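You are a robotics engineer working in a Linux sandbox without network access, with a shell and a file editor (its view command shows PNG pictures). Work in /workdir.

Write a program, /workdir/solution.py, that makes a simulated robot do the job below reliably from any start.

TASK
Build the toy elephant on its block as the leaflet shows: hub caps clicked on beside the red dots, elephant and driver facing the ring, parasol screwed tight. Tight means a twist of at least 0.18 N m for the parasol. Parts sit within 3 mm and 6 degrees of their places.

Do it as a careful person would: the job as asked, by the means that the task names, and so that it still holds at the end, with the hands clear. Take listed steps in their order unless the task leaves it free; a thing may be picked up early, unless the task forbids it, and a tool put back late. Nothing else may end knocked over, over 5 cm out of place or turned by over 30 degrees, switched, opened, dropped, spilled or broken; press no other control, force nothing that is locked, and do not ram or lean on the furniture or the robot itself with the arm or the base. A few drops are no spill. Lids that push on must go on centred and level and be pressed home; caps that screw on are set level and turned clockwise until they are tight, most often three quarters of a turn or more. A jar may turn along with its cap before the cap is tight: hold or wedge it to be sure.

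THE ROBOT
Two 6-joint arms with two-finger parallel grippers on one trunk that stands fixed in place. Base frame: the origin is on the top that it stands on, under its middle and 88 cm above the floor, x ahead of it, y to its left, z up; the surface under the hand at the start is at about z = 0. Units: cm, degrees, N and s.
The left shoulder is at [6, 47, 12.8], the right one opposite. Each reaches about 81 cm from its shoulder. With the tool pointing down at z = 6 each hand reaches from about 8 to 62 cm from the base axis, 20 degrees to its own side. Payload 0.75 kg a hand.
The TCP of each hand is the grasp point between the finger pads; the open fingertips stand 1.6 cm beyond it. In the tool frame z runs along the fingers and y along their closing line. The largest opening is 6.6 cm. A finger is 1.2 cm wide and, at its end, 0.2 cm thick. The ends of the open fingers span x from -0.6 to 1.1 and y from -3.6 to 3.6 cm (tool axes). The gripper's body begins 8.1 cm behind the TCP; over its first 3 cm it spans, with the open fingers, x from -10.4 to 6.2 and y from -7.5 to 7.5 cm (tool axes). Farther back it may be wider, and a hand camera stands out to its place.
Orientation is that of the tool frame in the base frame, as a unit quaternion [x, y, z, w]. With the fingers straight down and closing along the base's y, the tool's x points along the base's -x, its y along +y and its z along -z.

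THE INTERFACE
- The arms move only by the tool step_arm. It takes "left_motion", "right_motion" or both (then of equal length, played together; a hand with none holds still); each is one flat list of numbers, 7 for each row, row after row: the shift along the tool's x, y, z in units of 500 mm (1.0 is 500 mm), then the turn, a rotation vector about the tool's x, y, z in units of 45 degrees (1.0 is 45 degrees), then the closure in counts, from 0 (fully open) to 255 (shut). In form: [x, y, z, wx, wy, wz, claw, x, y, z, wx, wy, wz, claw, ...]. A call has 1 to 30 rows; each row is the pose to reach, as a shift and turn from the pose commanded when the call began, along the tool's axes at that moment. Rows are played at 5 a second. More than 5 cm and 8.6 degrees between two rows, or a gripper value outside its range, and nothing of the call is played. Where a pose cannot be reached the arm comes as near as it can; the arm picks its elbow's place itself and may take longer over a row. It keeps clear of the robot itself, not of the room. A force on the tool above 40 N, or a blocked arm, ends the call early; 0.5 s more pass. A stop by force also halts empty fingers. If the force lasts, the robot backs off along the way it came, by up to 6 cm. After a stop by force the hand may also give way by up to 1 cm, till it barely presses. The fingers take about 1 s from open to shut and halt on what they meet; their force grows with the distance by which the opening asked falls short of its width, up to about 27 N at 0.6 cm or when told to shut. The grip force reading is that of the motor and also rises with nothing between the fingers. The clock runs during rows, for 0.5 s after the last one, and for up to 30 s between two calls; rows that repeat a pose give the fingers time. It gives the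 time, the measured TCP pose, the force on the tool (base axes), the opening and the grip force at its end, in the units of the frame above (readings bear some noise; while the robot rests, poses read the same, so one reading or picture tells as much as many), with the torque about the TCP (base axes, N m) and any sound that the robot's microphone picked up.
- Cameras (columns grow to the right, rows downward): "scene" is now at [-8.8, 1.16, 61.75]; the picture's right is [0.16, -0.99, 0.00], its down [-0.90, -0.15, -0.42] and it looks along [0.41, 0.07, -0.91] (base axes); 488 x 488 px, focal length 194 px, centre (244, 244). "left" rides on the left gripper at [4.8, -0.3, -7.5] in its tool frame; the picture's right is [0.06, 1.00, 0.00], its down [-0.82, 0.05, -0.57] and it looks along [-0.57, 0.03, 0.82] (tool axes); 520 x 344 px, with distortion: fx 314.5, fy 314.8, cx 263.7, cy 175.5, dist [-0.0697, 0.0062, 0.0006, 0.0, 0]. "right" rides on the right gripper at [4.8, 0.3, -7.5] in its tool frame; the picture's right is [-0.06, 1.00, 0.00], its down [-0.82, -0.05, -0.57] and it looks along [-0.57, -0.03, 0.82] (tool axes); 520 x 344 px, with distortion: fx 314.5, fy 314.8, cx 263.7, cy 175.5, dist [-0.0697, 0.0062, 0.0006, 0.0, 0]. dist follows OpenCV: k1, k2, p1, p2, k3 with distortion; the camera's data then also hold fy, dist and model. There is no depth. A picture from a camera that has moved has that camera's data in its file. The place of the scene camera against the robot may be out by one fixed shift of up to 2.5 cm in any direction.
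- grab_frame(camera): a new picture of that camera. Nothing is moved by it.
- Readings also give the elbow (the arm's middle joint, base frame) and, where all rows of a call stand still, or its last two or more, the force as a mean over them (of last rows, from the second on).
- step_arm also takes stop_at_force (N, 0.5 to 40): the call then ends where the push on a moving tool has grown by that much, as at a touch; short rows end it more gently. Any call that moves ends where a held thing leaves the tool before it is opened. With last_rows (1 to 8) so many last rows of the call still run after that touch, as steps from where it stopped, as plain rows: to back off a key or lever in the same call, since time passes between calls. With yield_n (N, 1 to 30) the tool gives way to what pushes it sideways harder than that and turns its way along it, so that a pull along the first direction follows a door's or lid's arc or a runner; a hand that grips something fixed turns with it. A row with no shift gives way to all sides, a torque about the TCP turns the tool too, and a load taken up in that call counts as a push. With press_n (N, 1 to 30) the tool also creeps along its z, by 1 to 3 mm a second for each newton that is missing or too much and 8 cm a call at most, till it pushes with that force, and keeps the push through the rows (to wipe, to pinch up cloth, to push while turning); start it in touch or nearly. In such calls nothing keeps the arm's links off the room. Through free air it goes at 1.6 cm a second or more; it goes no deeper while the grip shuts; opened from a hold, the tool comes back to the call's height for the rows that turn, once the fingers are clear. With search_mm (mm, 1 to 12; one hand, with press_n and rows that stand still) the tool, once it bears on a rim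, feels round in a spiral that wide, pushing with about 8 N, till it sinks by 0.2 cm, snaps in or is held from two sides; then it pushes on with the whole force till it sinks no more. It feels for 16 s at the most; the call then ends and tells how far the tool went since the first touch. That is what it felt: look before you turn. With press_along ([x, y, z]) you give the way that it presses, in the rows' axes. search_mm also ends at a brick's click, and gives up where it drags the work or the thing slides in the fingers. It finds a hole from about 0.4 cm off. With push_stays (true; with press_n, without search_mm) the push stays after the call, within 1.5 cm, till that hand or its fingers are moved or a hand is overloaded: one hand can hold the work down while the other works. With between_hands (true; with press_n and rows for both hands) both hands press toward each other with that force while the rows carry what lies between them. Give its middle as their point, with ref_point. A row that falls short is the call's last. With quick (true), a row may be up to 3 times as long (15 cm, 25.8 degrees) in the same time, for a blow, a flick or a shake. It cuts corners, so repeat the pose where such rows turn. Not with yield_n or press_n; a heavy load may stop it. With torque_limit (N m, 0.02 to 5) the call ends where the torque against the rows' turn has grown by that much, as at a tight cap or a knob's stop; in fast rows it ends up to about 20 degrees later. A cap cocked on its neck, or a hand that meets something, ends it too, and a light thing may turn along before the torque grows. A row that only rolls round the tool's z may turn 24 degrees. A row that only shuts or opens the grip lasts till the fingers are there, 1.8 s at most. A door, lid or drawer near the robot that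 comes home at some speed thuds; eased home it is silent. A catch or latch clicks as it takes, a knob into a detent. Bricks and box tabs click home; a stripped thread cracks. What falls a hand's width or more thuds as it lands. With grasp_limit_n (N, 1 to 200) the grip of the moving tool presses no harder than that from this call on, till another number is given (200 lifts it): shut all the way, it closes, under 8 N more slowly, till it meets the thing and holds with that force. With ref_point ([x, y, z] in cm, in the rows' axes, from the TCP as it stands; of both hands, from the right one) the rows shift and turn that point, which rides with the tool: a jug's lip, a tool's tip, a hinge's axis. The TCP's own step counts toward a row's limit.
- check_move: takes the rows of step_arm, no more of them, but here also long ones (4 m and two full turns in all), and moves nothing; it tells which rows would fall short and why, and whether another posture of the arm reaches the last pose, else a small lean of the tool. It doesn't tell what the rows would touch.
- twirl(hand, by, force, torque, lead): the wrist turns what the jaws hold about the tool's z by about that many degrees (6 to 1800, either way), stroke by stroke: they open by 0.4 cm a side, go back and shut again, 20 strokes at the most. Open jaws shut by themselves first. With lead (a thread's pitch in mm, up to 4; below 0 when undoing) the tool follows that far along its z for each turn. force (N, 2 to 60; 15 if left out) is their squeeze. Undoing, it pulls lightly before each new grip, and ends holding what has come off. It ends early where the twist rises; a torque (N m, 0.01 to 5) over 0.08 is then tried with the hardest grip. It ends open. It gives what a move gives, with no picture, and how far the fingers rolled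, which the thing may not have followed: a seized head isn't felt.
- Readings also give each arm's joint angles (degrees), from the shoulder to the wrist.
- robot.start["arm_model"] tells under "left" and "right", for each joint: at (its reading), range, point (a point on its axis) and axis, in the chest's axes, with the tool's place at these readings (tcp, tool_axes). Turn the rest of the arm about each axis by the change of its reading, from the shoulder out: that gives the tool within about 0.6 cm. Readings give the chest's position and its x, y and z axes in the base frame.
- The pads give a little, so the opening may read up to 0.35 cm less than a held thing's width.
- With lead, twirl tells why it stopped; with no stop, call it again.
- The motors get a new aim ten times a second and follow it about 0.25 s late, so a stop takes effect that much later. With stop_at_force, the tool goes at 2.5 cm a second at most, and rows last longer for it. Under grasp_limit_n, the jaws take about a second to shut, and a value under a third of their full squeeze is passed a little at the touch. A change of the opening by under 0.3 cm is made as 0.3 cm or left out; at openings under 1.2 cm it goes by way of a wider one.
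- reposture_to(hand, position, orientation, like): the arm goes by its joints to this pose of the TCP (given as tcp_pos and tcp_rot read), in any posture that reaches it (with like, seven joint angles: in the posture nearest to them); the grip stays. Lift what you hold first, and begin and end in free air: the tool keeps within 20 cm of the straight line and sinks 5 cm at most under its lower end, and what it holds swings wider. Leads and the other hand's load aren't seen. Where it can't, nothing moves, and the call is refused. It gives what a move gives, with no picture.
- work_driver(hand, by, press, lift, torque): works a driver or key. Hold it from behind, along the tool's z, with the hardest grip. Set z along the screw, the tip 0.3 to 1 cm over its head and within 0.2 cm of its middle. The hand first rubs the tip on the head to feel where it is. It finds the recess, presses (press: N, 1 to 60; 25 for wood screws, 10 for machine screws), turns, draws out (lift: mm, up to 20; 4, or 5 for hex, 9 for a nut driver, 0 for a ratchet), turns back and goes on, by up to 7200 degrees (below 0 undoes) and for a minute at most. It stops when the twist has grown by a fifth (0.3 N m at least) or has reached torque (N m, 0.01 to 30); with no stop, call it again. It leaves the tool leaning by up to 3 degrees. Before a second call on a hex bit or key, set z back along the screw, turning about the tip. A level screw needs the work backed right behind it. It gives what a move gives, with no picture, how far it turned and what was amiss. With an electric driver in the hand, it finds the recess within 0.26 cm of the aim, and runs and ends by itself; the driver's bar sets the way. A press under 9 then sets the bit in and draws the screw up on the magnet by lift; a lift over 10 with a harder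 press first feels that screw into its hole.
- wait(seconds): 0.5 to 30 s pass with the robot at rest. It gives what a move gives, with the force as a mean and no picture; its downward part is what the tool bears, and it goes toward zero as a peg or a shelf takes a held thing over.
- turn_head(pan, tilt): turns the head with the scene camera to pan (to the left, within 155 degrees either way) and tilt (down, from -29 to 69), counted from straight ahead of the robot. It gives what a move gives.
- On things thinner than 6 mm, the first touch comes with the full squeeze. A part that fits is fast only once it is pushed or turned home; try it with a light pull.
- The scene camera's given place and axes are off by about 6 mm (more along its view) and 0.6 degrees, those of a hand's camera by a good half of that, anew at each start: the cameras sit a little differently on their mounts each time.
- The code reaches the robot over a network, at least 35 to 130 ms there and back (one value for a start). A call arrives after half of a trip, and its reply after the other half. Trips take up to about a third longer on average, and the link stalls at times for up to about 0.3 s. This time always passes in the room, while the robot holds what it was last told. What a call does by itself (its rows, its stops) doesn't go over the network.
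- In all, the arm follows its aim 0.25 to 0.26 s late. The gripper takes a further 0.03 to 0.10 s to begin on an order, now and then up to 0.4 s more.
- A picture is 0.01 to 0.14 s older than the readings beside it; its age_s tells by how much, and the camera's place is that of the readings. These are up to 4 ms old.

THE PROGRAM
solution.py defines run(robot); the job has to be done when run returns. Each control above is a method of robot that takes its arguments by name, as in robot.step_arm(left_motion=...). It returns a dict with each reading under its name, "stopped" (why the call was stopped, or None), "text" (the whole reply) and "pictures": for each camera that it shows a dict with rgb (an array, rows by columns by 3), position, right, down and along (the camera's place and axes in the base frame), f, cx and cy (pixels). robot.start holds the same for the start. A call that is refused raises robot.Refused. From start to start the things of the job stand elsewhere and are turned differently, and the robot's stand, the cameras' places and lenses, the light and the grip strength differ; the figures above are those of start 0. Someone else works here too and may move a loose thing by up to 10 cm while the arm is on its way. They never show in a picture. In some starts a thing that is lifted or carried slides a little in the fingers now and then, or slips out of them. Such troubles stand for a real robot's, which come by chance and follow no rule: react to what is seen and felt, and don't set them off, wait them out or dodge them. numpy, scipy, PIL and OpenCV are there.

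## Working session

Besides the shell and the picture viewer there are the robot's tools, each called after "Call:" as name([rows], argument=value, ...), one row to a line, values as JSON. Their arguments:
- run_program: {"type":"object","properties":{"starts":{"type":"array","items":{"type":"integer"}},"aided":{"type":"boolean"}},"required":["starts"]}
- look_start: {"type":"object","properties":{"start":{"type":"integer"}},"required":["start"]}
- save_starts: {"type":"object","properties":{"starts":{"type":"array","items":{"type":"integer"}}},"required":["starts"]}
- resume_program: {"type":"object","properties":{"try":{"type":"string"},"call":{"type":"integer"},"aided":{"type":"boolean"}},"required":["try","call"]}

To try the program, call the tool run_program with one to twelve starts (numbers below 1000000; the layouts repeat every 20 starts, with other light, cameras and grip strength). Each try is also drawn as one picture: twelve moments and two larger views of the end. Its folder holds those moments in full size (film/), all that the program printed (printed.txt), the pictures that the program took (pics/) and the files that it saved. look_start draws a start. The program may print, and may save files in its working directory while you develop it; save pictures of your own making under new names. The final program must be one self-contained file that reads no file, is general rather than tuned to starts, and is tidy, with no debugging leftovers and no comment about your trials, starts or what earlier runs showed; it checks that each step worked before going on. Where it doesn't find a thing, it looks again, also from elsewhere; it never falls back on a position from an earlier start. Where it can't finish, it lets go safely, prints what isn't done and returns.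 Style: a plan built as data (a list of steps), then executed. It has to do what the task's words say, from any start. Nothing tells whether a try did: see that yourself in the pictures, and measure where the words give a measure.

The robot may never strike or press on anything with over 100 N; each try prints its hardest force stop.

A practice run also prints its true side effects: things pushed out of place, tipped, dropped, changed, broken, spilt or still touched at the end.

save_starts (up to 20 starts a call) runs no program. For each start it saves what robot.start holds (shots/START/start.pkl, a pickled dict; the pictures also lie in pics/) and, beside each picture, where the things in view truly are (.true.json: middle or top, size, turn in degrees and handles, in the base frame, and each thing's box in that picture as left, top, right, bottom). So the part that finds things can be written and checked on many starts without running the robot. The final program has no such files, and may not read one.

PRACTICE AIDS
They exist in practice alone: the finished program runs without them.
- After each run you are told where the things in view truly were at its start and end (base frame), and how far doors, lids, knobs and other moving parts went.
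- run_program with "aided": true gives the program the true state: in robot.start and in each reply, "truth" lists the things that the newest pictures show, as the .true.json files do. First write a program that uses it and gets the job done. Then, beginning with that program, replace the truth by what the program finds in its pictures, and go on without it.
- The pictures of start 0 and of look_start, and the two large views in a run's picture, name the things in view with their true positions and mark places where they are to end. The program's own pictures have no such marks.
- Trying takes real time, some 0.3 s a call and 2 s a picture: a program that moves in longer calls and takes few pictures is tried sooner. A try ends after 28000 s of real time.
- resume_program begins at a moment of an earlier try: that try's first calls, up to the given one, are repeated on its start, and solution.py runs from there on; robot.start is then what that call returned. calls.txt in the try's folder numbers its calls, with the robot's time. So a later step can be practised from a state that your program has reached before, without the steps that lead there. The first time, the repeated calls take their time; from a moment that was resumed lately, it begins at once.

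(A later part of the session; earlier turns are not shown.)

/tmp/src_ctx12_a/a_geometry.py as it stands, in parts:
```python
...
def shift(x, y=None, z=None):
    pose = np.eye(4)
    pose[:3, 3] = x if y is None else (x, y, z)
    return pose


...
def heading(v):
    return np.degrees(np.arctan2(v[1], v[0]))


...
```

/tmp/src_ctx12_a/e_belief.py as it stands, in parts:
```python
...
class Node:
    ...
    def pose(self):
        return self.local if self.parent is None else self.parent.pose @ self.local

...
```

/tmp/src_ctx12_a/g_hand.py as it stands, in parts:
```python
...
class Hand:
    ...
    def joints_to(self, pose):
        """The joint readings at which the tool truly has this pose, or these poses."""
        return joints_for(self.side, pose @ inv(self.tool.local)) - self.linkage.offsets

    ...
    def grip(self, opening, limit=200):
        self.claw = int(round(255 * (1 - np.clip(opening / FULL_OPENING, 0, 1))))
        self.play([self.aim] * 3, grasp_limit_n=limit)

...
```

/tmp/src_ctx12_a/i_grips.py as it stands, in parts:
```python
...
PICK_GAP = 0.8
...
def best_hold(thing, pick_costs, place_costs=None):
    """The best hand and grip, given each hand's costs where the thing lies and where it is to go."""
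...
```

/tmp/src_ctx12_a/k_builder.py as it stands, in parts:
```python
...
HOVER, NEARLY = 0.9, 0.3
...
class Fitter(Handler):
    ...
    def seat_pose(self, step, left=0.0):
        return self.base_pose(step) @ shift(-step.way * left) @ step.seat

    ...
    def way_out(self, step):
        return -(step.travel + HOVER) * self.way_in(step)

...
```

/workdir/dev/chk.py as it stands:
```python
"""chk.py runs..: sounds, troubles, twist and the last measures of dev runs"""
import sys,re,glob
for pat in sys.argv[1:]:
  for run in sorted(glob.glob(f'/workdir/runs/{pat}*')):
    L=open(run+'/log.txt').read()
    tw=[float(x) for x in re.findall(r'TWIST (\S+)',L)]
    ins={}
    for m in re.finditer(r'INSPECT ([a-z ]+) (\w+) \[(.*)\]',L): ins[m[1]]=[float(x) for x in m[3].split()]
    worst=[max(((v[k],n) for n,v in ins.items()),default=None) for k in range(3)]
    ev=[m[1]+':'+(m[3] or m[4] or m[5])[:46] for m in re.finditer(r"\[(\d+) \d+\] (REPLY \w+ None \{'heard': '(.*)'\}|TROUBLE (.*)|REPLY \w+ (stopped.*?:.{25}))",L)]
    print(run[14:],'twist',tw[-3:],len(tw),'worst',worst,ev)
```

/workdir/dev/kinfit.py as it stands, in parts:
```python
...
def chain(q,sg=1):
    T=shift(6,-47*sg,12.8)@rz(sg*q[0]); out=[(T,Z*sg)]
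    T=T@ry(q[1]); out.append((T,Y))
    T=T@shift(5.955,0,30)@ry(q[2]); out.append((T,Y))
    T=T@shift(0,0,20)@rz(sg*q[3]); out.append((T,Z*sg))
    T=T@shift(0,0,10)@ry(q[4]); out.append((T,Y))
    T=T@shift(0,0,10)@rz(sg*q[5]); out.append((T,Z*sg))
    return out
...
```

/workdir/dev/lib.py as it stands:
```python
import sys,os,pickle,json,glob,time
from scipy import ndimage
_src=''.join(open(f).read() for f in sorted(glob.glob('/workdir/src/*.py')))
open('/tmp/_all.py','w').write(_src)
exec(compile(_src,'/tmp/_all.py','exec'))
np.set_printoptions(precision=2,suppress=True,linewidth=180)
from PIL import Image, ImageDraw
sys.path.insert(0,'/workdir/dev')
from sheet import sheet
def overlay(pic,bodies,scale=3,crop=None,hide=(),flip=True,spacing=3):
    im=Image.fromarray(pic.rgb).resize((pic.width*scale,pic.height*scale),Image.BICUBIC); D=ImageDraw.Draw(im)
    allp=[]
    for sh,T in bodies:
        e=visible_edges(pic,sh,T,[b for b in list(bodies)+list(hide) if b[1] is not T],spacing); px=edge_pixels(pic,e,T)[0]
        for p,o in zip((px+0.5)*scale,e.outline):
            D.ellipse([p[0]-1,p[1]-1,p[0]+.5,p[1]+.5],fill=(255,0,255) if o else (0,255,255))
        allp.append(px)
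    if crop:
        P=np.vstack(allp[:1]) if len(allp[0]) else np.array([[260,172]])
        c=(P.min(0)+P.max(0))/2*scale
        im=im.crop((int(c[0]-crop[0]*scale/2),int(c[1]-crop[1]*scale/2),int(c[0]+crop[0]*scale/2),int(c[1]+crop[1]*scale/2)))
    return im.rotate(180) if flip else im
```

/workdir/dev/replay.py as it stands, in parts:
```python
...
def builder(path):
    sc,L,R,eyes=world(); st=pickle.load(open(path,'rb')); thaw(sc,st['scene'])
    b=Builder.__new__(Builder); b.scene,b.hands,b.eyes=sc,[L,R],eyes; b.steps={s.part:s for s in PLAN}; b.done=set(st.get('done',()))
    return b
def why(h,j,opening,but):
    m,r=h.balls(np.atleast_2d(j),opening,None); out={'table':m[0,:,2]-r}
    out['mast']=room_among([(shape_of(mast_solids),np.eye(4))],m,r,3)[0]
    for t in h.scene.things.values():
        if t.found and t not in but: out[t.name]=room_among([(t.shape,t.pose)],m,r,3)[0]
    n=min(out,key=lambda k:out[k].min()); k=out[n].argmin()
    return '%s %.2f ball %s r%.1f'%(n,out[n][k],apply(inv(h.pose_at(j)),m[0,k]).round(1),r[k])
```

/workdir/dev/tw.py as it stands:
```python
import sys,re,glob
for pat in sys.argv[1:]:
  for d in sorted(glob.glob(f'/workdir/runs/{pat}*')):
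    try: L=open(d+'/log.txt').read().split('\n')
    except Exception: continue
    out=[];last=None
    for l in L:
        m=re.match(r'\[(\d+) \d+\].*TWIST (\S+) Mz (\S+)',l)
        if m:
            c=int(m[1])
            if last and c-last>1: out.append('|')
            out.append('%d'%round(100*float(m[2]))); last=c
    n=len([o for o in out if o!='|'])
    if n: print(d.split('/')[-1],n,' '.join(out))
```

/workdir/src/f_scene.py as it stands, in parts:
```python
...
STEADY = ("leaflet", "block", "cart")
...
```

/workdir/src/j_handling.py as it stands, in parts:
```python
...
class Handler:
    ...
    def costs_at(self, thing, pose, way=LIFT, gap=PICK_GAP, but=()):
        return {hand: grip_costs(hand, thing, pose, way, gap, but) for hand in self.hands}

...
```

Call:
run_program(starts=[108,109,110,111,112,113,114,115])

```text
start 108: the program ran to its end; ended at 1548 s after 795 calls; force stops 3, the hardest at 40 N; side effects: none; picture: runs/053_start108/film.png
truly, at the start (base frame, cm): wheeled axle middle [13.4, 17.1, 3.0], turned 101.0 degrees; spoked wheel middle [20.3, -11.4, 3.0], turned 34.0 degrees; wheeled axle middle [20.1, 18.3, 3.0], turned 101.0 degrees; spoked wheel middle [25.9, -7.5, 3.0], turned 34.0 degrees; brass elephant middle [40.8, 16.4, 5.0], turned 159.0 degrees; red saddle middle [23.7, 40.2, 1.7], turned -154.0 degrees; round seat middle [42.1, 35.0, 1.0], turned -135.0 degrees; elephant driver middle [46.2, -13.4, 2.0], turned 107.0 degrees; red hub cap middle [23.8, -16.5, 3.0], turned 35.0 degrees; red hub cap middle [29.4, -12.6, 3.0], turned 35.0 degrees; parasol middle [26.6, -30.4, 2.4], turned -137.0 degrees; toy cart middle [31.7, 3.0, 4.7], turned -90.0 degrees; wheel rack middle [24.8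, -11.9, 1.2], turned -56.0 degrees; parasol block middle [41.6, -22.0, 1.0], turned -90.0 degrees; axle rest middle [16.7, 17.9, 1.6], turned -79.0 degrees; toy elephant leaflet middle [60.0, 5.9, 13.3], turned -90.0 degrees
truly, at the end (base frame, cm): wheeled axle middle [28.2, 2.9, 4.3], turned -4.0 degrees; spoked wheel middle [36.8, -0.9, 4.2], turned 176.0 degrees; wheeled axle middle [37.0, 2.4, 4.3], turned -4.0 degrees; spoked wheel middle [28.0, -0.5, 4.2], turned -8.0 degrees; brass elephant middle [30.5, 3.2, 10.0], turned -95.0 degrees; red saddle middle [33.1, 3.0, 12.0], turned 87.0 degrees; round seat middle [33.1, 3.0, 14.7], turned -140.0 degrees; elephant driver middle [27.8, 3.5, 16.1], turned -93.0 degrees; red hub cap middle [27.9, -1.8, 4.3], turned 176.0 degrees; parasol middle [33.0, 3.0, 17.9], turned -128.0 degrees; parasol block middle [41.6, -22.0, 1.0], turned -90.0 degrees; axle rest middle [16.7, 17.9, 1.6], turned -79.0 degrees
Setback: the rear axle has left the fingers.
Setback: the front cap does not click on.
undone [] calls 795

start 109: the program ran to its end; ended at 555 s after 269 calls; force stops 13, the hardest at 54 N; side effects: none; picture: runs/053_start109/film.png
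truly, at the start (base frame, cm): wheeled axle middle [10.6, 13.8, 3.0], turned 88.0 degrees; spoked wheel middle [16.6, -17.7, 3.0], turned 0.0 degrees; wheeled axle middle [17.4, 13.6, 3.0], turned 88.0 degrees; spoked wheel middle [23.4, -17.7, 3.0], turned 0.0 degrees; brass elephant middle [30.4, 6.4, 5.0], turned -20.0 degrees; red saddle middle [36.4, 24.3, 1.7], turned 19.0 degrees; round seat middle [20.9, 32.6, 1.0], turned -107.0 degrees; elephant driver middle [35.9, -16.1, 2.0], turned 27.0 degrees; red hub cap middle [23.5, -23.9, 3.0], turned 1.0 degrees; parasol middle [34.2, -25.4, 2.4], turned 36.0 degrees; toy cart middle [21.8, -7.0, 4.7], turned -90.0 degrees; toy elephant leaflet middle [49.0, -7.0, 13.3], turned -90.0 degrees; axle rest middle [14.0, 13.9, 1.6], turned -92.0 degrees; wheel rack middle [20.1, -20.7, 1.2], turned -90.0 degrees; parasol block middle [31.6, -32.0, 1.0], turned -90.0 degrees
truly, at the end (base frame, cm): wheeled axle middle [18.3, -7.4, 4.3], turned -4.0 degrees; spoked wheel middle [15.3, -21.0, 3.0], turned 0.0 degrees; wheeled axle middle [27.1, -7.5, 4.3], turned -179.0 degrees; spoked wheel middle [22.1, -21.0, 3.0], turned 0.0 degrees; brass elephant middle [30.3, 20.8, 5.0], turned -180.0 degrees; red saddle middle [36.4, 24.3, 1.7], turned 19.0 degrees; round seat middle [20.9, 32.6, 1.0], turned -107.0 degrees; elephant driver middle [35.9, -16.1, 2.0], turned 27.0 degrees; parasol middle [34.2, -25.4, 2.4], turned 36.0 degrees; parasol block middle [31.6, -32.0, 1.0], turned -90.0 degrees; wheel rack middle [18.9, -24.0, 1.2], turned -90.0 degrees
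Setback: the front axle does not sit in its place.
Setback: the rack cannot be slid out of the way.
Setback: the rack cannot be slid out of the way.
Setback: the rack cannot be slid out of the way.
Setback: the rack cannot be slid out of the way.
Setback: no hand reaches the front wheel or its place.
Setback: no hand reaches the front wheel or its place.
Setback: no hand reaches the front wheel or its place.
undone ['front wheel', 'rear wheel', 'front cap', 'rear cap', 'elephant', 'saddle', 'seat', 'driver', 'parasol'] calls 269

start 110: the program ran to its end; ended at 1678 s after 810 calls; force stops 0; side effects: none; picture: runs/053_start110/film.png
truly, at the start (base frame, cm): wheeled axle middle [26.8, 19.3, 3.0], turned 95.0 degrees; spoked wheel middle [21.1, -12.5, 3.0], turned 6.0 degrees; wheeled axle middle [33.6, 19.8, 3.0], turned 95.0 degrees; spoked wheel middle [27.9, -11.7, 3.0], turned 6.0 degrees; brass elephant middle [43.3, 15.1, 5.0], turned 178.0 degrees; red saddle middle [35.4, 38.2, 1.7], turned 44.0 degrees; round seat middle [13.8, 19.1, 1.0], turned 59.0 degrees; elephant driver middle [50.4, -3.3, 2.0], turned 87.0 degrees; red hub cap middle [28.6, -17.9, 3.0], turned 7.0 degrees; parasol middle [40.1, -12.0, 2.4], turned 148.0 degrees; toy cart middle [36.8, -2.0, 4.7], turned -90.0 degrees; axle rest middle [30.2, 19.7, 1.6], turned -85.0 degrees; wheel rack middle [24.9, -15.1, 1.2], turned -84.0 degrees; parasol block middle [46.6, -27.0, 1.0], turned -90.0 degrees; toy elephant leaflet middle [64.7, -0.5, 13.3], turned -90.0 degrees
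truly, at the end (base frame, cm): wheeled axle middle [33.2, -2.2, 4.3], turned -4.0 degrees; wheeled axle middle [42.0, -2.6, 4.3], turned 176.0 degrees; spoked wheel middle [33.0, -5.5, 4.2], turned -6.0 degrees; brass elephant middle [35.5, -1.8, 10.0], turned -95.0 degrees; red saddle middle [38.0, -1.9, 12.0], turned -94.0 degrees; round seat middle [38.1, -2.0, 14.7], turned -156.0 degrees; elephant driver middle [32.7, -1.6, 16.1], turned -95.0 degrees; parasol middle [38.0, -2.0, 17.9], turned -22.0 degrees; parasol block middle [46.6, -27.0, 1.0], turned -90.0 degrees; axle rest middle [30.3, 19.7, 1.6], turned -86.0 degrees; wheel rack middle [24.8, -15.1, 1.2], turned -83.0 degrees
Setback: the elephant has left the fingers.
Setback: the right hand was stopped on its way.
undone [] calls 810

start 111: the program ran to its end; ended at 1411 s after 707 calls; force stops 0; side effects: none; picture: runs/053_start111/film.png
truly, at the start (base frame, cm): wheeled axle middle [13.2, 13.0, 3.0], turned 114.0 degrees; spoked wheel middle [9.7, -15.3, 3.0], turned 27.0 degrees; wheeled axle middle [19.5, 15.8, 3.0], turned 114.0 degrees; spoked wheel middle [15.8, -12.2, 3.0], turned 27.0 degrees; brass elephant middle [29.5, 13.9, 5.0], turned -2.0 degrees; red saddle middle [15.5, 33.6, 1.7], turned -12.0 degrees; round seat middle [41.6, 22.2, 1.0], turned -170.0 degrees; elephant driver middle [32.8, -16.2, 2.0], turned 78.0 degrees; parasol middle [21.7, -37.9, 2.4], turned -23.0 degrees; toy elephant leaflet middle [47.8, -6.1, 13.3], turned -88.0 degrees; toy cart middle [21.8, -2.0, 4.7], turned -90.0 degrees; axle rest middle [16.3, 14.6, 1.6], turned -66.0 degrees; parasol block middle [31.6, -27.0, 1.0], turned -90.0 degrees; wheel rack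 middle [14.2, -16.4, 1.2], turned -63.0 degrees
truly, at the end (base frame, cm): wheeled axle middle [18.2, -2.2, 4.3], turned 170.0 degrees; wheeled axle middle [27.0, -2.6, 4.3], turned 176.0 degrees; spoked wheel middle [18.0, -5.6, 4.2], turned 176.0 degrees; brass elephant middle [20.5, -1.8, 10.0], turned -95.0 degrees; red saddle middle [22.9, -2.0, 12.0], turned 82.0 degrees; round seat middle [23.0, -2.1, 14.7], turned 7.0 degrees; elephant driver middle [17.7, -1.6, 16.1], turned -94.0 degrees; parasol middle [23.0, -2.0, 17.9], turned -151.0 degrees; parasol block middle [31.6, -27.0, 1.0], turned -90.0 degrees; wheel rack middle [14.0, -16.5, 1.2], turned -63.0 degrees
Setback: the left hand was stopped on its way.
undone [] calls 707

start 112: the program ran to its end; ended at 1446 s after 719 calls; force stops 0; side effects: none; picture: runs/053_start112/film.png
truly, at the start (base frame, cm): wheeled axle middle [18.1, 4.7, 3.0], turned 100.0 degrees; spoked wheel middle [20.3, -19.2, 3.0], turned 8.0 degrees; wheeled axle middle [24.8, 5.9, 3.0], turned 100.0 degrees; spoked wheel middle [27.0, -18.2, 3.0], turned 8.0 degrees; brass elephant middle [38.2, 14.7, 5.0], turned 0.0 degrees; red saddle middle [29.9, 27.5, 1.7], turned -1.0 degrees; round seat middle [38.0, 33.8, 1.0], turned 3.0 degrees; elephant driver middle [34.7, -14.1, 2.0], turned -12.0 degrees; red hub cap middle [21.2, -25.3, 3.0], turned 8.0 degrees; parasol middle [30.9, -37.8, 4.4], turned -88.0 degrees; toy cart middle [31.8, -7.0, 4.7], turned -90.0 degrees; wheel rack middle [24.2, -21.7, 1.2], turned -82.0 degrees; axle rest middle [21.4, 5.5, 1.6], turned -80.0 degrees; toy elephant leaflet middle [53.7, 0.9, 13.3], turned -90.0 degrees; parasol block middle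 [30.9, -37.8, 1.0], turned -88.0 degrees
truly, at the end (base frame, cm): wheeled axle middle [28.2, -7.2, 4.3], turned -4.0 degrees; wheeled axle middle [37.0, -7.6, 4.3], turned 175.0 degrees; spoked wheel middle [28.0, -10.5, 4.2], turned -7.0 degrees; brass elephant middle [30.5, -6.8, 10.0], turned -95.0 degrees; red saddle middle [33.0, -7.0, 12.0], turned -98.0 degrees; round seat middle [33.1, -7.0, 14.7], turned -157.0 degrees; elephant driver middle [27.8, -6.5, 16.1], turned -95.0 degrees; parasol middle [33.0, -7.0, 17.9], turned -146.0 degrees; parasol block middle [30.9, -37.8, 1.0], turned -88.0 degrees; wheel rack middle [24.0, -21.6, 1.2], turned -82.0 degrees
Setback: the left hand cannot get behind the rear axle.
undone [] calls 719

start 113: the program ran to its end; ended at 1381 s after 707 calls; force stops 0; side effects: none; picture: runs/053_start113/film.png
truly, at the start (base frame, cm): wheeled axle middle [9.9, 15.3, 3.0], turned 94.0 degrees; spoked wheel middle [9.0, -17.3, 3.0], turned 11.0 degrees; wheeled axle middle [16.7, 15.8, 3.0], turned 94.0 degrees; spoked wheel middle [15.7, -16.1, 3.0], turned 11.0 degrees; brass elephant middle [33.9, 15.8, 5.0], turned -11.0 degrees; red saddle middle [32.3, 37.0, 1.7], turned 110.0 degrees; round seat middle [16.7, 29.1, 1.0], turned -115.0 degrees; elephant driver middle [38.2, 2.0, 2.0], turned 83.0 degrees; red hub cap middle [10.2, -23.4, 3.0], turned 11.0 degrees; red hub cap middle [16.9, -22.2, 3.0], turned 11.0 degrees; parasol middle [35.3, -17.8, 2.4], turned 33.0 degrees; axle rest middle [13.3, 15.7, 1.6], turned -86.0 degrees; toy cart middle [26.8, -2.0, 4.7], turned -90.0 degrees; parasol block middle [36.6, -27.0, 1.0], turned -90.0 degrees; toy elephant leaflet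 middle [53.8, -5.4, 13.3], turned -88.0 degrees
truly, at the end (base frame, cm): wheeled axle middle [23.2, -2.2, 4.3], turned -4.0 degrees; spoked wheel middle [31.8, -6.0, 4.2], turned 176.0 degrees; spoked wheel middle [23.0, -5.5, 4.2], turned -5.0 degrees; brass elephant middle [25.5, -1.8, 10.0], turned -95.0 degrees; red saddle middle [28.0, -2.1, 12.0], turned -99.0 degrees; round seat middle [28.1, -2.1, 14.7], turned -51.0 degrees; elephant driver middle [22.8, -1.6, 16.1], turned -95.0 degrees; red hub cap middle [31.7, -7.2, 4.3], turned 176.0 degrees; parasol middle [28.0, -2.0, 17.9], turned 140.0 degrees; parasol block middle [36.6, -27.0, 1.0], turned -90.0 degrees; wheel rack middle [13.0, -19.6, 1.2], turned -79.0 degrees; axle rest middle [14.0, 15.9, 1.6], turned -85.0 degrees
undone [] calls 707

start 114: the program ran to its end; ended at 1725 s after 835 calls; force stops 8, the hardest at 42 N; side effects: none; picture: runs/053_start114/film.png
truly, at the start (base frame, cm): wheeled axle middle [28.2, 19.7, 3.0], turned 87.0 degrees; spoked wheel middle [17.1, -10.9, 3.0], turned -1.0 degrees; wheeled axle middle [35.0, 19.3, 3.0], turned 87.0 degrees; spoked wheel middle [23.9, -11.0, 3.0], turned -1.0 degrees; brass elephant middle [46.8, 11.5, 5.0], turned -4.0 degrees; red saddle middle [40.5, 34.8, 1.7], turned 113.0 degrees; round seat middle [26.4, 2.5, 1.0], turned -142.0 degrees; elephant driver middle [47.7, -16.8, 2.0], turned -95.0 degrees; parasol middle [39.2, -39.4, 2.4], turned 167.0 degrees; toy cart middle [36.8, -2.0, 4.7], turned -90.0 degrees; wheel rack middle [20.5, -13.9, 1.2], turned -91.0 degrees; axle rest middle [31.6, 19.7, 1.6], turned -93.0 degrees; parasol block middle [46.6, -27.0, 1.0], turned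 -90.0 degrees; toy elephant leaflet middle [63.8, -3.5, 13.3], turned -90.0 degrees
truly, at the end (base frame, cm): wheeled axle middle [33.2, -2.2, 4.3], turned -4.0 degrees; spoked wheel middle [33.0, -5.5, 4.2], turned -7.0 degrees; brass elephant middle [35.5, -1.8, 10.0], turned -95.0 degrees; red saddle middle [38.1, -2.0, 12.0], turned -93.0 degrees; round seat middle [38.1, -1.9, 14.7], turned -127.0 degrees; elephant driver middle [32.7, -1.5, 16.1], turned -94.0 degrees; red hub cap middle [32.9, -6.8, 4.3], turned 176.0 degrees; parasol middle [38.0, -2.0, 17.9], turned 147.0 degrees; parasol block middle [46.6, -27.0, 1.0], turned -90.0 degrees; axle rest middle [31.6, 19.7, 1.6], turned -93.0 degrees; wheel rack middle [20.5, -13.9, 1.2], turned -91.0 degrees
Setback: the right hand met something.
Setback: the driver has left the fingers.
undone [] calls 835

start 115: the program ran to its end; ended at 1458 s after 747 calls; force stops 0; side effects: none; picture: runs/053_start115/film.png
truly, at the start (base frame, cm): wheeled axle middle [22.2, 19.7, 3.0], turned 63.0 degrees; spoked wheel middle [30.6, -13.1, 3.0], turned -20.0 degrees; wheeled axle middle [28.2, 16.6, 3.0], turned 63.0 degrees; spoked wheel middle [37.0, -15.5, 3.0], turned -20.0 degrees; brass elephant middle [46.9, 16.7, 5.0], turned -174.0 degrees; red saddle middle [18.6, 33.6, 1.7], turned -144.0 degrees; round seat middle [33.5, 35.2, 1.0], turned -125.0 degrees; elephant driver middle [46.7, -9.2, 2.0], turned 9.0 degrees; red hub cap middle [28.5, -19.0, 3.0], turned -20.0 degrees; red hub cap middle [34.9, -21.4, 3.0], turned -20.0 degrees; parasol middle [41.9, -39.7, 2.4], turned -70.0 degrees; toy cart middle [36.8, -2.0, 4.7], turned -90.0 degrees; wheel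 rack middle [32.9, -17.2, 1.2], turned -110.0 degrees; axle rest middle [25.3, 18.3, 1.6], turned -117.0 degrees; parasol block middle [46.6, -27.0, 1.0], turned -90.0 degrees; toy elephant leaflet middle [63.2, -2.0, 13.3], turned -89.0 degrees
truly, at the end (base frame, cm): wheeled axle middle [33.2, -2.2, 4.3], turned -4.0 degrees; spoked wheel middle [41.8, -6.0, 4.2], turned 176.0 degrees; wheeled axle middle [42.0, -2.6, 4.3], turned -4.0 degrees; spoked wheel middle [33.0, -5.6, 4.2], turned -4.0 degrees; brass elephant middle [35.5, -1.8, 10.0], turned -95.0 degrees; red saddle middle [38.0, -1.9, 12.0], turned 82.0 degrees; round seat middle [38.1, -2.0, 14.7], turned 57.0 degrees; elephant driver middle [32.7, -1.6, 16.1], turned -96.0 degrees; red hub cap middle [41.7, -7.2, 4.3], turned -3.0 degrees; parasol middle [38.0, -2.0, 17.9], turned 47.0 degrees; axle rest middle [24.5, 20.3, 1.6], turned -118.0 degrees; parasol block middle [46.6, -27.0, 1.0], turned -90.0 degrees; wheel rack middle [32.8, -17.3, 1.2], turned -110.0 degrees
undone [] calls 747
```

```bash
cd /workdir; python3 dev/chk.py 053 | cut -c1-900; python3 dev/tw.py 053 | cut -c1-300
```

```text
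053_start108 twist [0.13, 0.37, 0.46] 61 worst [(0.11, 'rear wheel'), (0.13, 'saddle'), (3.09, 'front wheel')] ['82:stopped in row 9 (left hand): the held thing l', '84:the rear axle has left the fingers', '288:stopped in row 5 (right hand): the force on th', '293:stopped in row 4 (right hand): the force on th', '298:stopped in row 5 (right hand): the force on th', '305:the front cap does not click on', '390:snap', '455:snap']
053_start109 twist [] 0 worst [(0.91, 'front axle'), (0.08, 'front axle'), (0.85, 'front axle')] ['36:stopped in row 15 (left hand): the force on th', '43:the front axle does not sit in its place', '129:the rack cannot be slid out of the way', '132:the rack cannot be slid out of the way', '137:the rack cannot be slid out of the way', '143:the rack cannot be slid out of the way', '162:stopped in row 6 (left hand): the force on the', '164:the left hand was stopped on its way', '165:stopped in row 5 (left hand): the force on the', '167:the left hand was stopped on its way', '168:stopped in row 4 (left hand): the force on the', '170:the left hand was stopped on its way', '171:stopped in row 4 (left hand): the force on the', '173:the left hand was stopped on its way', '174:stopped in row 5 (left hand): the force on the', '176:the left hand was stopped on its way', '177:stopped in row 5 (left 
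053_start110 twist [0.16, 0.41, 0.54] 61 worst [(0.11, 'rear wheel'), (0.12, 'seat'), (1.27, 'rear wheel')] ['73:stopped in row 10 (left hand): the held thing ', '75:the elephant has left the fingers', '201:stopped in row 10 (right hand): the held thing', '203:the right hand was stopped on its way', '328:snap', '385:snap']
053_start111 twist [0.69, 0.76, 0.89] 67 worst [(0.18, 'front wheel'), (0.15, 'seat'), (4.28, 'saddle')] ['226:snap', '281:snap', '369:stopped in row 10 (left hand): the held thing ', '371:the left hand was stopped on its way']
053_start112 twist [0.69, 0.65, 0.76] 68 worst [(0.1, 'front cap'), (0.07, 'rear wheel'), (3.07, 'saddle')] ['251:snap', '275:the left hand cannot get behind the rear axle', '329:snap']
053_start113 twist [0.72, 0.72, 0.8] 69 worst [(0.1, 'front wheel'), (0.1, 'seat'), (4.38, 'saddle')] ['276:snap', '338:snap']
053_start114 twist [0.24, 0.32, 0.43] 62 worst [(0.09, 'front wheel'), (0.1, 'seat'), (1.34, 'saddle')] ['255:snap', '298:stopped in row 30 (right hand): the force on t', '302:stopped in row 7 (right hand): the force on th', '306:stopped in row 6 (right hand): the force on th', '310:stopped in row 7 (right hand): the force on th', '314:stopped in row 7 (right hand): the force on th', '318:stopped in row 7 (right hand): the force on th', '322:stopped in row 8 (right hand): the force on th', '327:stopped in row 7 (right hand): the force on th', '329:the right hand met something', '402:snap', '520:stopped in row 11 (right hand): the held thing', '522:the driver has left the fingers']
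053_start115 twist [0.73, 0.53, 0.94] 64 worst [(0.16, 'front wheel'), (0.14, 'rear wheel'), (4.12, 'saddle')] ['249:snap', '304:snap']
053_start108 61 -2 3 -2 2 | 0 0 0 3 | 3 -1 5 1 | 2 -2 2 5 | 3 1 -5 4 | 2 -2 6 3 | 1 -2 -2 -7 | 3 0 2 -3 | 4 1 0 3 | 1 5 3 -2 | 4 0 0 -4 | 2 -4 0 2 | 0 1 5 -2 | 4 3 4 0 | 6 9 13 37 46
053_start110 61 -4 5 0 1 | 0 -2 -6 4 | -8 -16 -11 0 | 5 4 7 2 | 9 7 2 4 | -1 3 -13 -5 | 16 13 9 3 | 13 0 2 -2 | 6 6 6 -4 | -4 0 -10 -4 | 21 11 13 7 | 12 -2 -3 6 | 4 7 1 10 | 0 5 -2 0 | 5 2 16 41 54
053_start111 67 21 12 12 8 | 9 9 3 6 | 6 9 10 4 | 6 12 8 5 | 7 13 12 9 | 19 16 9 8 | 9 7 9 9 | 8 6 11 4 | 15 11 9 5 | 12 11 6 6 | 7 10 6 3 | 9 13 6 3 | 6 8 4 3 | 16 11 10 7 | 6 9 11 17 | 30 29 45 63 69 76 89
053_start112 68 13 7 6 9 | 8 4 9 4 | 7 1 0 4 | 10 10 5 16 | 7 5 3 8 | 7 8 -1 6 | 9 9 4 1 | 10 0 2 7 | 10 10 4 12 | 8 8 0 -1 | 6 7 7 7 | 8 2 -1 3 | 10 7 5 0 | 8 6 5 1 | 11 15 11 8 16 | 18 23 40 58 69 65 | 76
053_start113 69 8 -3 5 3 | 4 7 0 2 | 6 0 1 -3 | 10 10 9 3 | 7 6 2 9 | 6 5 8 1 | 8 4 3 0 | 7 8 7 11 | 4 4 -3 2 | 7 12 -1 -2 | 11 10 0 0 | 9 8 -4 -1 | 7 3 -3 -4 | 5 -1 -3 -2 | 11 12 14 10 14 | 27 34 45 49 39 72 | 72 80
053_start114 62 8 5 1 3 | 5 -5 -9 0 | 4 -6 -11 -9 | -19 -13 -7 -6 | -3 -7 -6 -8 | -5 -4 -18 -4 | -1 -2 -14 -2 | -18 -15 -10 -10 | -1 -4 -9 -5 | -14 -9 -5 -14 | 4 -2 -8 -2 | -1 -10 2 -8 | 1 -6 -1 -2 | 1 -1 -1 9 | 7 3 21 24 32 43
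053_start115 64 -6 4 10 | -6 9 8 | -2 -1 6 | 3 4 13 | 6 1 -1 | -5 7 0 | 15 11 5 | 8 7 12 | -5 -6 -1 | 14 13 12 | 9 13 13 | 8 -4 1 | 7 6 8 | 7 3 -2 | 7 -2 11 | 4 9 8 | 10 6 1 | 16 4 5 | 9 12 18 7 | 31 49 56 73 | 53 94
```

```bash
cd /workdir; grep -n -E 'STATE|TROUBLE|PICK|HUNT|CONFIRM|STEP|PUT|DONE|INSPECT|REPLY|SLIDE' runs/053_start109/log.txt | sed -n 10,80p | cut -c1-190
```

```text
63:[43 88] TROUBLE the front axle does not sit in its place
64:[43 88] STATE 1
75:[46 97] INSPECT front axle True [0.91 0.08 0.85]
76:[46 97] STEP front axle
77:[46 97] PICK front axle left cost 4.2 lean -120 z [-0.14 -0.52 -0.84]
115:[73 144] DONE front axle [0.24 0.04 0.53]
116:[73 144] STATE 2
127:[76 153] STEP rear axle
128:[76 153] PICK elephant left cost 0.0 lean 0 z [ 0. -0. -1.]
141:[88 175] PUT elephant [30.   18.65  0.5 ] [0. 0. 1.]
149:[97 196] PICK rear axle left cost 1.7 lean -110 z [-0.17 -0.34 -0.93]
186:[127 245] DONE rear axle [0.04 0.05 0.46]
187:[127 245] STATE 3
197:[129 252] STEP front wheel
198:[129 252] SLIDE rack
199:[129 252] TROUBLE the rack cannot be slid out of the way
200:[129 252] STATE 4
211:[132 260] CONFIRM rack True
212:[132 260] STEP front wheel
213:[132 260] SLIDE rack
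214:[132 260] TROUBLE the rack cannot be slid out of the way
215:[132 260] STATE 5
227:[137 276] CONFIRM rack True
228:[137 276] STEP front wheel
229:[137 276] SLIDE rack
230:[137 276] TROUBLE the rack cannot be slid out of the way
231:[137 276] STATE 6
243:[143 295] CONFIRM rack True
244:[143 295] STEP front wheel
245:[143 295] SLIDE rack
246:[143 295] TROUBLE the rack cannot be slid out of the way
247:[143 295] STATE 7
259:[148 312] CONFIRM rack True
264:[151 314] CONFIRM front wheel False
265:[151 314] HUNT front wheel
271:[155 324] CONFIRM front wheel False
280:[162 344] REPLY step_arm stopped in row 6 (left hand): the force on the tool passed its limit at 47 N (the readings are from after the stop); the commanded pose is now the measured one {
282:[164 346] TROUBLE the left hand was stopped on its way
283:[165 347] REPLY step_arm stopped in row 5 (left hand): the force on the tool passed its limit at 42 N (the readings are from after the stop); the commanded pose is now the measured one {
285:[167 349] TROUBLE the left hand was stopped on its way
286:[168 350] REPLY step_arm stopped in row 4 (left hand): the force on the tool passed its limit at 48 N (the readings are from after the stop); the commanded pose is now the measured one {
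288:[170 352] TROUBLE the left hand was stopped on its way
289:[171 353] REPLY step_arm stopped in row 4 (left hand): the force on the tool passed its limit at 42 N (the readings are from after the stop); the commanded pose is now the measured one {
291:[173 355] TROUBLE the left hand was stopped on its way
292:[174 356] REPLY step_arm stopped in row 5 (left hand): the force on the tool passed its limit at 54 N (the readings are from after the stop); the commanded pose is now the measured one {
294:[176 358] TROUBLE the left hand was stopped on its way
295:[177 359] REPLY step_arm stopped in row 5 (left hand): the force on the tool passed its limit at 40 N (the readings are from after the stop); the commanded pose is now the measured one {
297:[179 361] TROUBLE the left hand was stopped on its way
312:[189 382] CONFIRM front wheel True
313:[189 382] STEP front wheel
314:[189 382] SLIDE rack
315:[189 382] PICK rack right cost 1.4 lean 0 z [-0.34  0.   -0.94]
328:[202 408] TROUBLE no hand reaches the front wheel or its place
329:[202 408] STATE 8
344:[207 419] CONFIRM front wheel False
345:[207 419] HUNT front wheel
351:[211 428] CONFIRM front wheel False
371:[225 464] CONFIRM front wheel True
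372:[225 464] STEP front wheel
373:[225 464] TROUBLE no hand reaches the front wheel or its place
374:[225 464] STATE 9
389:[230 478] CONFIRM front wheel False
390:[230 478] HUNT front wheel
396:[234 488] CONFIRM front wheel False
405:[240 501] CONFIRM front wheel False
410:[244 514] REPLY step_arm stopped in row 6 (left hand): the force on the tool passed its limit at 46 N (the readings are from after the stop); the commanded pose is now the measured one {
412:[246 515] TROUBLE the left hand was stopped on its way
413:[247 517] REPLY step_arm stopped in row 5 (left hand): the force on the tool passed its limit at 40 N (the readings are from after the stop); the commanded pose is now the measured one {
415:[249 518] TROUBLE the left hand was stopped on its way
416:[250 520] REPLY step_arm stopped in row 5 (left hand): the force on the tool passed its limit at 48 N (the readings are from after the stop); the commanded pose is now the measured one {
418:[252 522] TROUBLE the left hand was stopped on its way
```

```bash
cd /workdir; cat > /tmp/t4.py <<'E'
exec(open('/workdir/dev/replay.py').read())
b=builder('/workdir/runs/053_start109/states/3.pkl'); sc=b.scene
for n in ('cart','rack','front axle','front wheel','elephant','driver','parasol','holder'): print(n,sc[n].pose[:3,3].round(2),round(heading(sc[n].pose[:,0]),1))
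st=b.steps['front wheel']; part=sc[st.part]; pose=b.seat_pose(st,NEARLY); way=b.way_out(st)
loose=[t for t in sc.things.values() if t.found and t.parent is None and t.name not in STEADY and t is not part]
for nm,but in (('free',list(chain(*map(sc.family,loose)))),('plain',())):
    c=b.costs_at(part,pose,way,0,but); h=best_hold(part,c); print(nm,h.cost,h.hand.side,h.grip.cost)
    for hand in b.hands: print(hand.side,(c[hand].min(1)).round(1))
    if h.cost<np.inf:
        tool=pose@h.turned@h.grip.pose; print(tool.round(2))
        for s in (0,.5,1): print(why(h.hand,h.hand.joints_to(shift(way*s)@tool),h.grip.width+PICK_GAP,[part]))
E
python3 /tmp/t4.py; sed -n 255,300p runs/053_start109/log.txt | cut -c1-200
```

```text
cart [22.34 -7.07  5.66] 0.6
rack [ 19.66 -20.66  -0.01] 90.2
front axle [17.89 -3.2   4.21] -5.3
front wheel [ 22.97 -17.64   2.97] -88.9
elephant [30.02 18.7   0.57] -90.0
driver [ 35.39 -15.86  -0.01] 142.4
parasol [ 30.8  -27.68   2.44] -15.9
holder [ 31.17 -31.99  -0.01] -0.3
free 1.4046831045304669 right 0.4
left [inf inf inf inf inf inf inf inf inf inf inf inf inf inf inf inf inf inf]
right [inf 4.9 3.1 1.9 1.  4.  2.6 inf inf inf 4.1 2.4 1.4 1.1 3.4 2.3 inf inf]
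[[ -0.54  -0.5   -0.67  18.73]
 [ -0.78   0.01   0.62 -11.87]
 [ -0.31   0.86  -0.4    4.79]
 [  0.     0.     0.     1.  ]]
rack -0.58 ball [ 0.  -5.6 -8.8] r2.9
rack -0.55 ball [ 0.  -5.6 -8.8] r2.9
rack -0.12 ball [ 1.5 -4.5 -5.6] r1.5
plain 2.1837664033649435 right 0.4
left [inf inf inf inf inf inf inf inf inf inf inf inf inf inf inf inf inf inf]
right [inf inf inf 2.4 1.8 4.  2.6 inf inf inf inf 4.4 2.2 1.8 3.4 2.3 inf inf]
[[ -0.48  -0.65  -0.6   18.65]
 [ -0.78   0.     0.62 -11.87]
 [ -0.4    0.76  -0.51   4.9 ]
 [  0.     0.     0.     1.  ]]
block 0.16 ball [-0.7 -3.6  0.2] r0.0
rack 0.29 ball [ 1.7 -4.9 -2.8] r0.1
rack 0.24 ball [ 1.4 -4.3 -1.3] r0.1
[146 306] headfit seat 0.77/42
[146 306] headfit driver 0.66/18
[147 312] move right rows/pace 1.0 err [ 0.12  0.18 -0.  ] at [20.58 -9.3  16.87] F [2.  6.9 0.7] op 6.59
[148 312] look right rack:0.59/517 cart:0.80/262 block:0.84/22? parasol:0.50/21? holder:0.80/107 front_wheel:0.48/141 rear_wheel:0.51/139 driver:0.56/85 front_axle:0.82/17? rear_axle:0.84/18? front_ca
[148 312] CONFIRM rack True
[149 314] move right rows/pace 1.0 err [-0.11 -0.1   0.12] at [ 23.43 -10.32  13.36] F [ 0.7  2.2 -0.6] op 6.59
[150 314] look right rack:0.55/514 cart:0.80/301 block:0.85/28 parasol:0.65/39 holder:0.79/123 front_wheel:0.46/168 rear_wheel:0.45/101 driver:0.47/50 front_axle:0.77/20? rear_axle:0.86/22? front_cap:
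[150 314] search right front wheel True [ 43.73 -27.11   2.4 ] up [ 0.99 -0.01  0.13] share 0.80
[151 314] look right rack:0.56/518 cart:0.80/301 block:0.85/27 parasol:0.64/40 holder:0.79/123 rear_wheel:0.46/103 driver:0.49/50 front_axle:0.79/20? rear_axle:0.85/23? front_wheel:0.82/16? front_cap:
[151 314] CONFIRM front wheel False
[151 314] HUNT front wheel
[152 320] move right rows/pace 1.0 err [ 0.05 -0.03 -0.09] at [ 27.29 -46.98  30.3 ] F [ 0.7  1.6 -1.4] op 6.59
[153 320] search scene front wheel True [49.62 55.15  2.38] up [ 1.  0. -0.] share 0.14
[154 324] move left rows/pace 1.0 err [0.01 0.1  0.12] at [42.4  53.13 12.56] F [-5.4 -1.3 -3.1] op 6.58
[155 324] look left front_wheel:0.39/123 cpu 0.2
[155 324] search left front wheel False
[155 324] CONFIRM front wheel False
[156 329] move left rows/pace 1.0 err [0.19 0.05 0.08] at [27.52 47.11 30.37] F [4.3 1.2 2.4] op 6.58
[157 333] move right rows/pace 1.0 err [-0.07 -0.2  -0.16] at [ 39.   -21.49  20.77] F [-1.6 -0.5 -2.3] op 6.59
[158 333] look right parasol:0.64/139 holder:0.76/103 driver:0.46/101 cpu 0.1
[158 333] search right front wheel False
[159 338] move right rows/pace 1.0 err [ 0.09  0.03 -0.04] at [ 27.26 -46.89  30.35] F [ 3.3 -0.9  0.3] op 6.59
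[160 341] move left rows/pace 1.0 err [-0.08  0.05  0.01] at [42.79 54.6  21.25] F [ 1.3  0.  -0.7] op 6.58
[161 341] look left  cpu 0.0
[161 341] search left front wheel False
[162 344] REPLY step_arm stopped in row 6 (left hand): the force on the tool passed its limit at 47 N (the readings are from after the stop); the commanded pose is now the measured one {'stopped in ro
[164 346] move left rows/pace 1.0 err [-2.4  -0.33  0.51] at [45.4  56.18 21.75] F [-10.1  -1.3  -7.3] op 6.58
[164 346] TROUBLE the left hand was stopped on its way
[165 347] REPLY step_arm stopped in row 5 (left hand): the force on the tool passed its limit at 42 N (the readings are from after the stop); the commanded pose is now the measured one {'stopped in ro
[167 349] move left rows/pace 1.0 err [-3.04 -1.26  0.68] at [45.41 57.14 21.92] F [-2.2  0.6 -3. ] op 6.58
[167 349] TROUBLE the left hand was stopped on its way
[168 350] REPLY step_arm stopped in row 4 (left hand): the force on the tool passed its limit at 48 N (the readings are from after the stop); the commanded pose is now the measured one {'stopped in ro
[170 352] move left rows/pace 1.0 err [-2.4   2.32  0.88] at [45.27 56.81 22.13] F [-7.5 -0.7 -5.3] op 6.58
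[170 352] TROUBLE the left hand was stopped on its way
[171 353] REPLY step_arm stopped in row 4 (left hand): the force on the tool passed its limit at 42 N (the readings are from after the stop); the commanded pose is now the measured one {'stopped in ro
[173 355] move left rows/pace 1.0 err [-3.77  5.49  0.93] at [45.17 56.2  22.19] F [2.  0.4 1.3] op 6.58
[173 355] TROUBLE the left hand was stopped on its way
[174 356] REPLY step_arm stopped in row 5 (left hand): the force on the tool passed its limit at 54 N (the readings are from after the stop); the commanded pose is now the measured one {'stopped in ro
[176 358] move left rows/pace 1.0 err [-2.97  2.9   1.06] at [45.08 55.42 22.31] F [2.5 0.7 1.5] op 6.58
[176 358] TROUBLE the left hand was stopped on its way
[177 359] REPLY step_arm stopped in row 5 (left hand): the force on the tool passed its limit at 40 N (the readings are from after the stop); the commanded pose is now the measured one {'stopped in ro
[179 361] move left rows/pace 1.0 err [-4.43 -3.19  1.16] at [45.14 56.88 22.42] F [-5.8 -0.5 -3.4] op 6.58
[179 361] TROUBLE the left hand was stopped on its way
[180 364] move left rows/pace 1.0 err [ 0.02 -0.1   0.09] at [27.35 46.95 30.38] F [ 3.8 -1.3  4. ] op 6.58
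[181 369] move right rows/pace 1.0 err [ 0.11 -0.05 -0.37] at [ 39.46 -13.26  20.56] F [12.4 10.   5.1] op 6.59
[182 369] look right parasol:0.80/21? holder:0.79/17? rack:0.47/308 driver:0.47/98 front_cap:0.64/61 cpu 0.1
```

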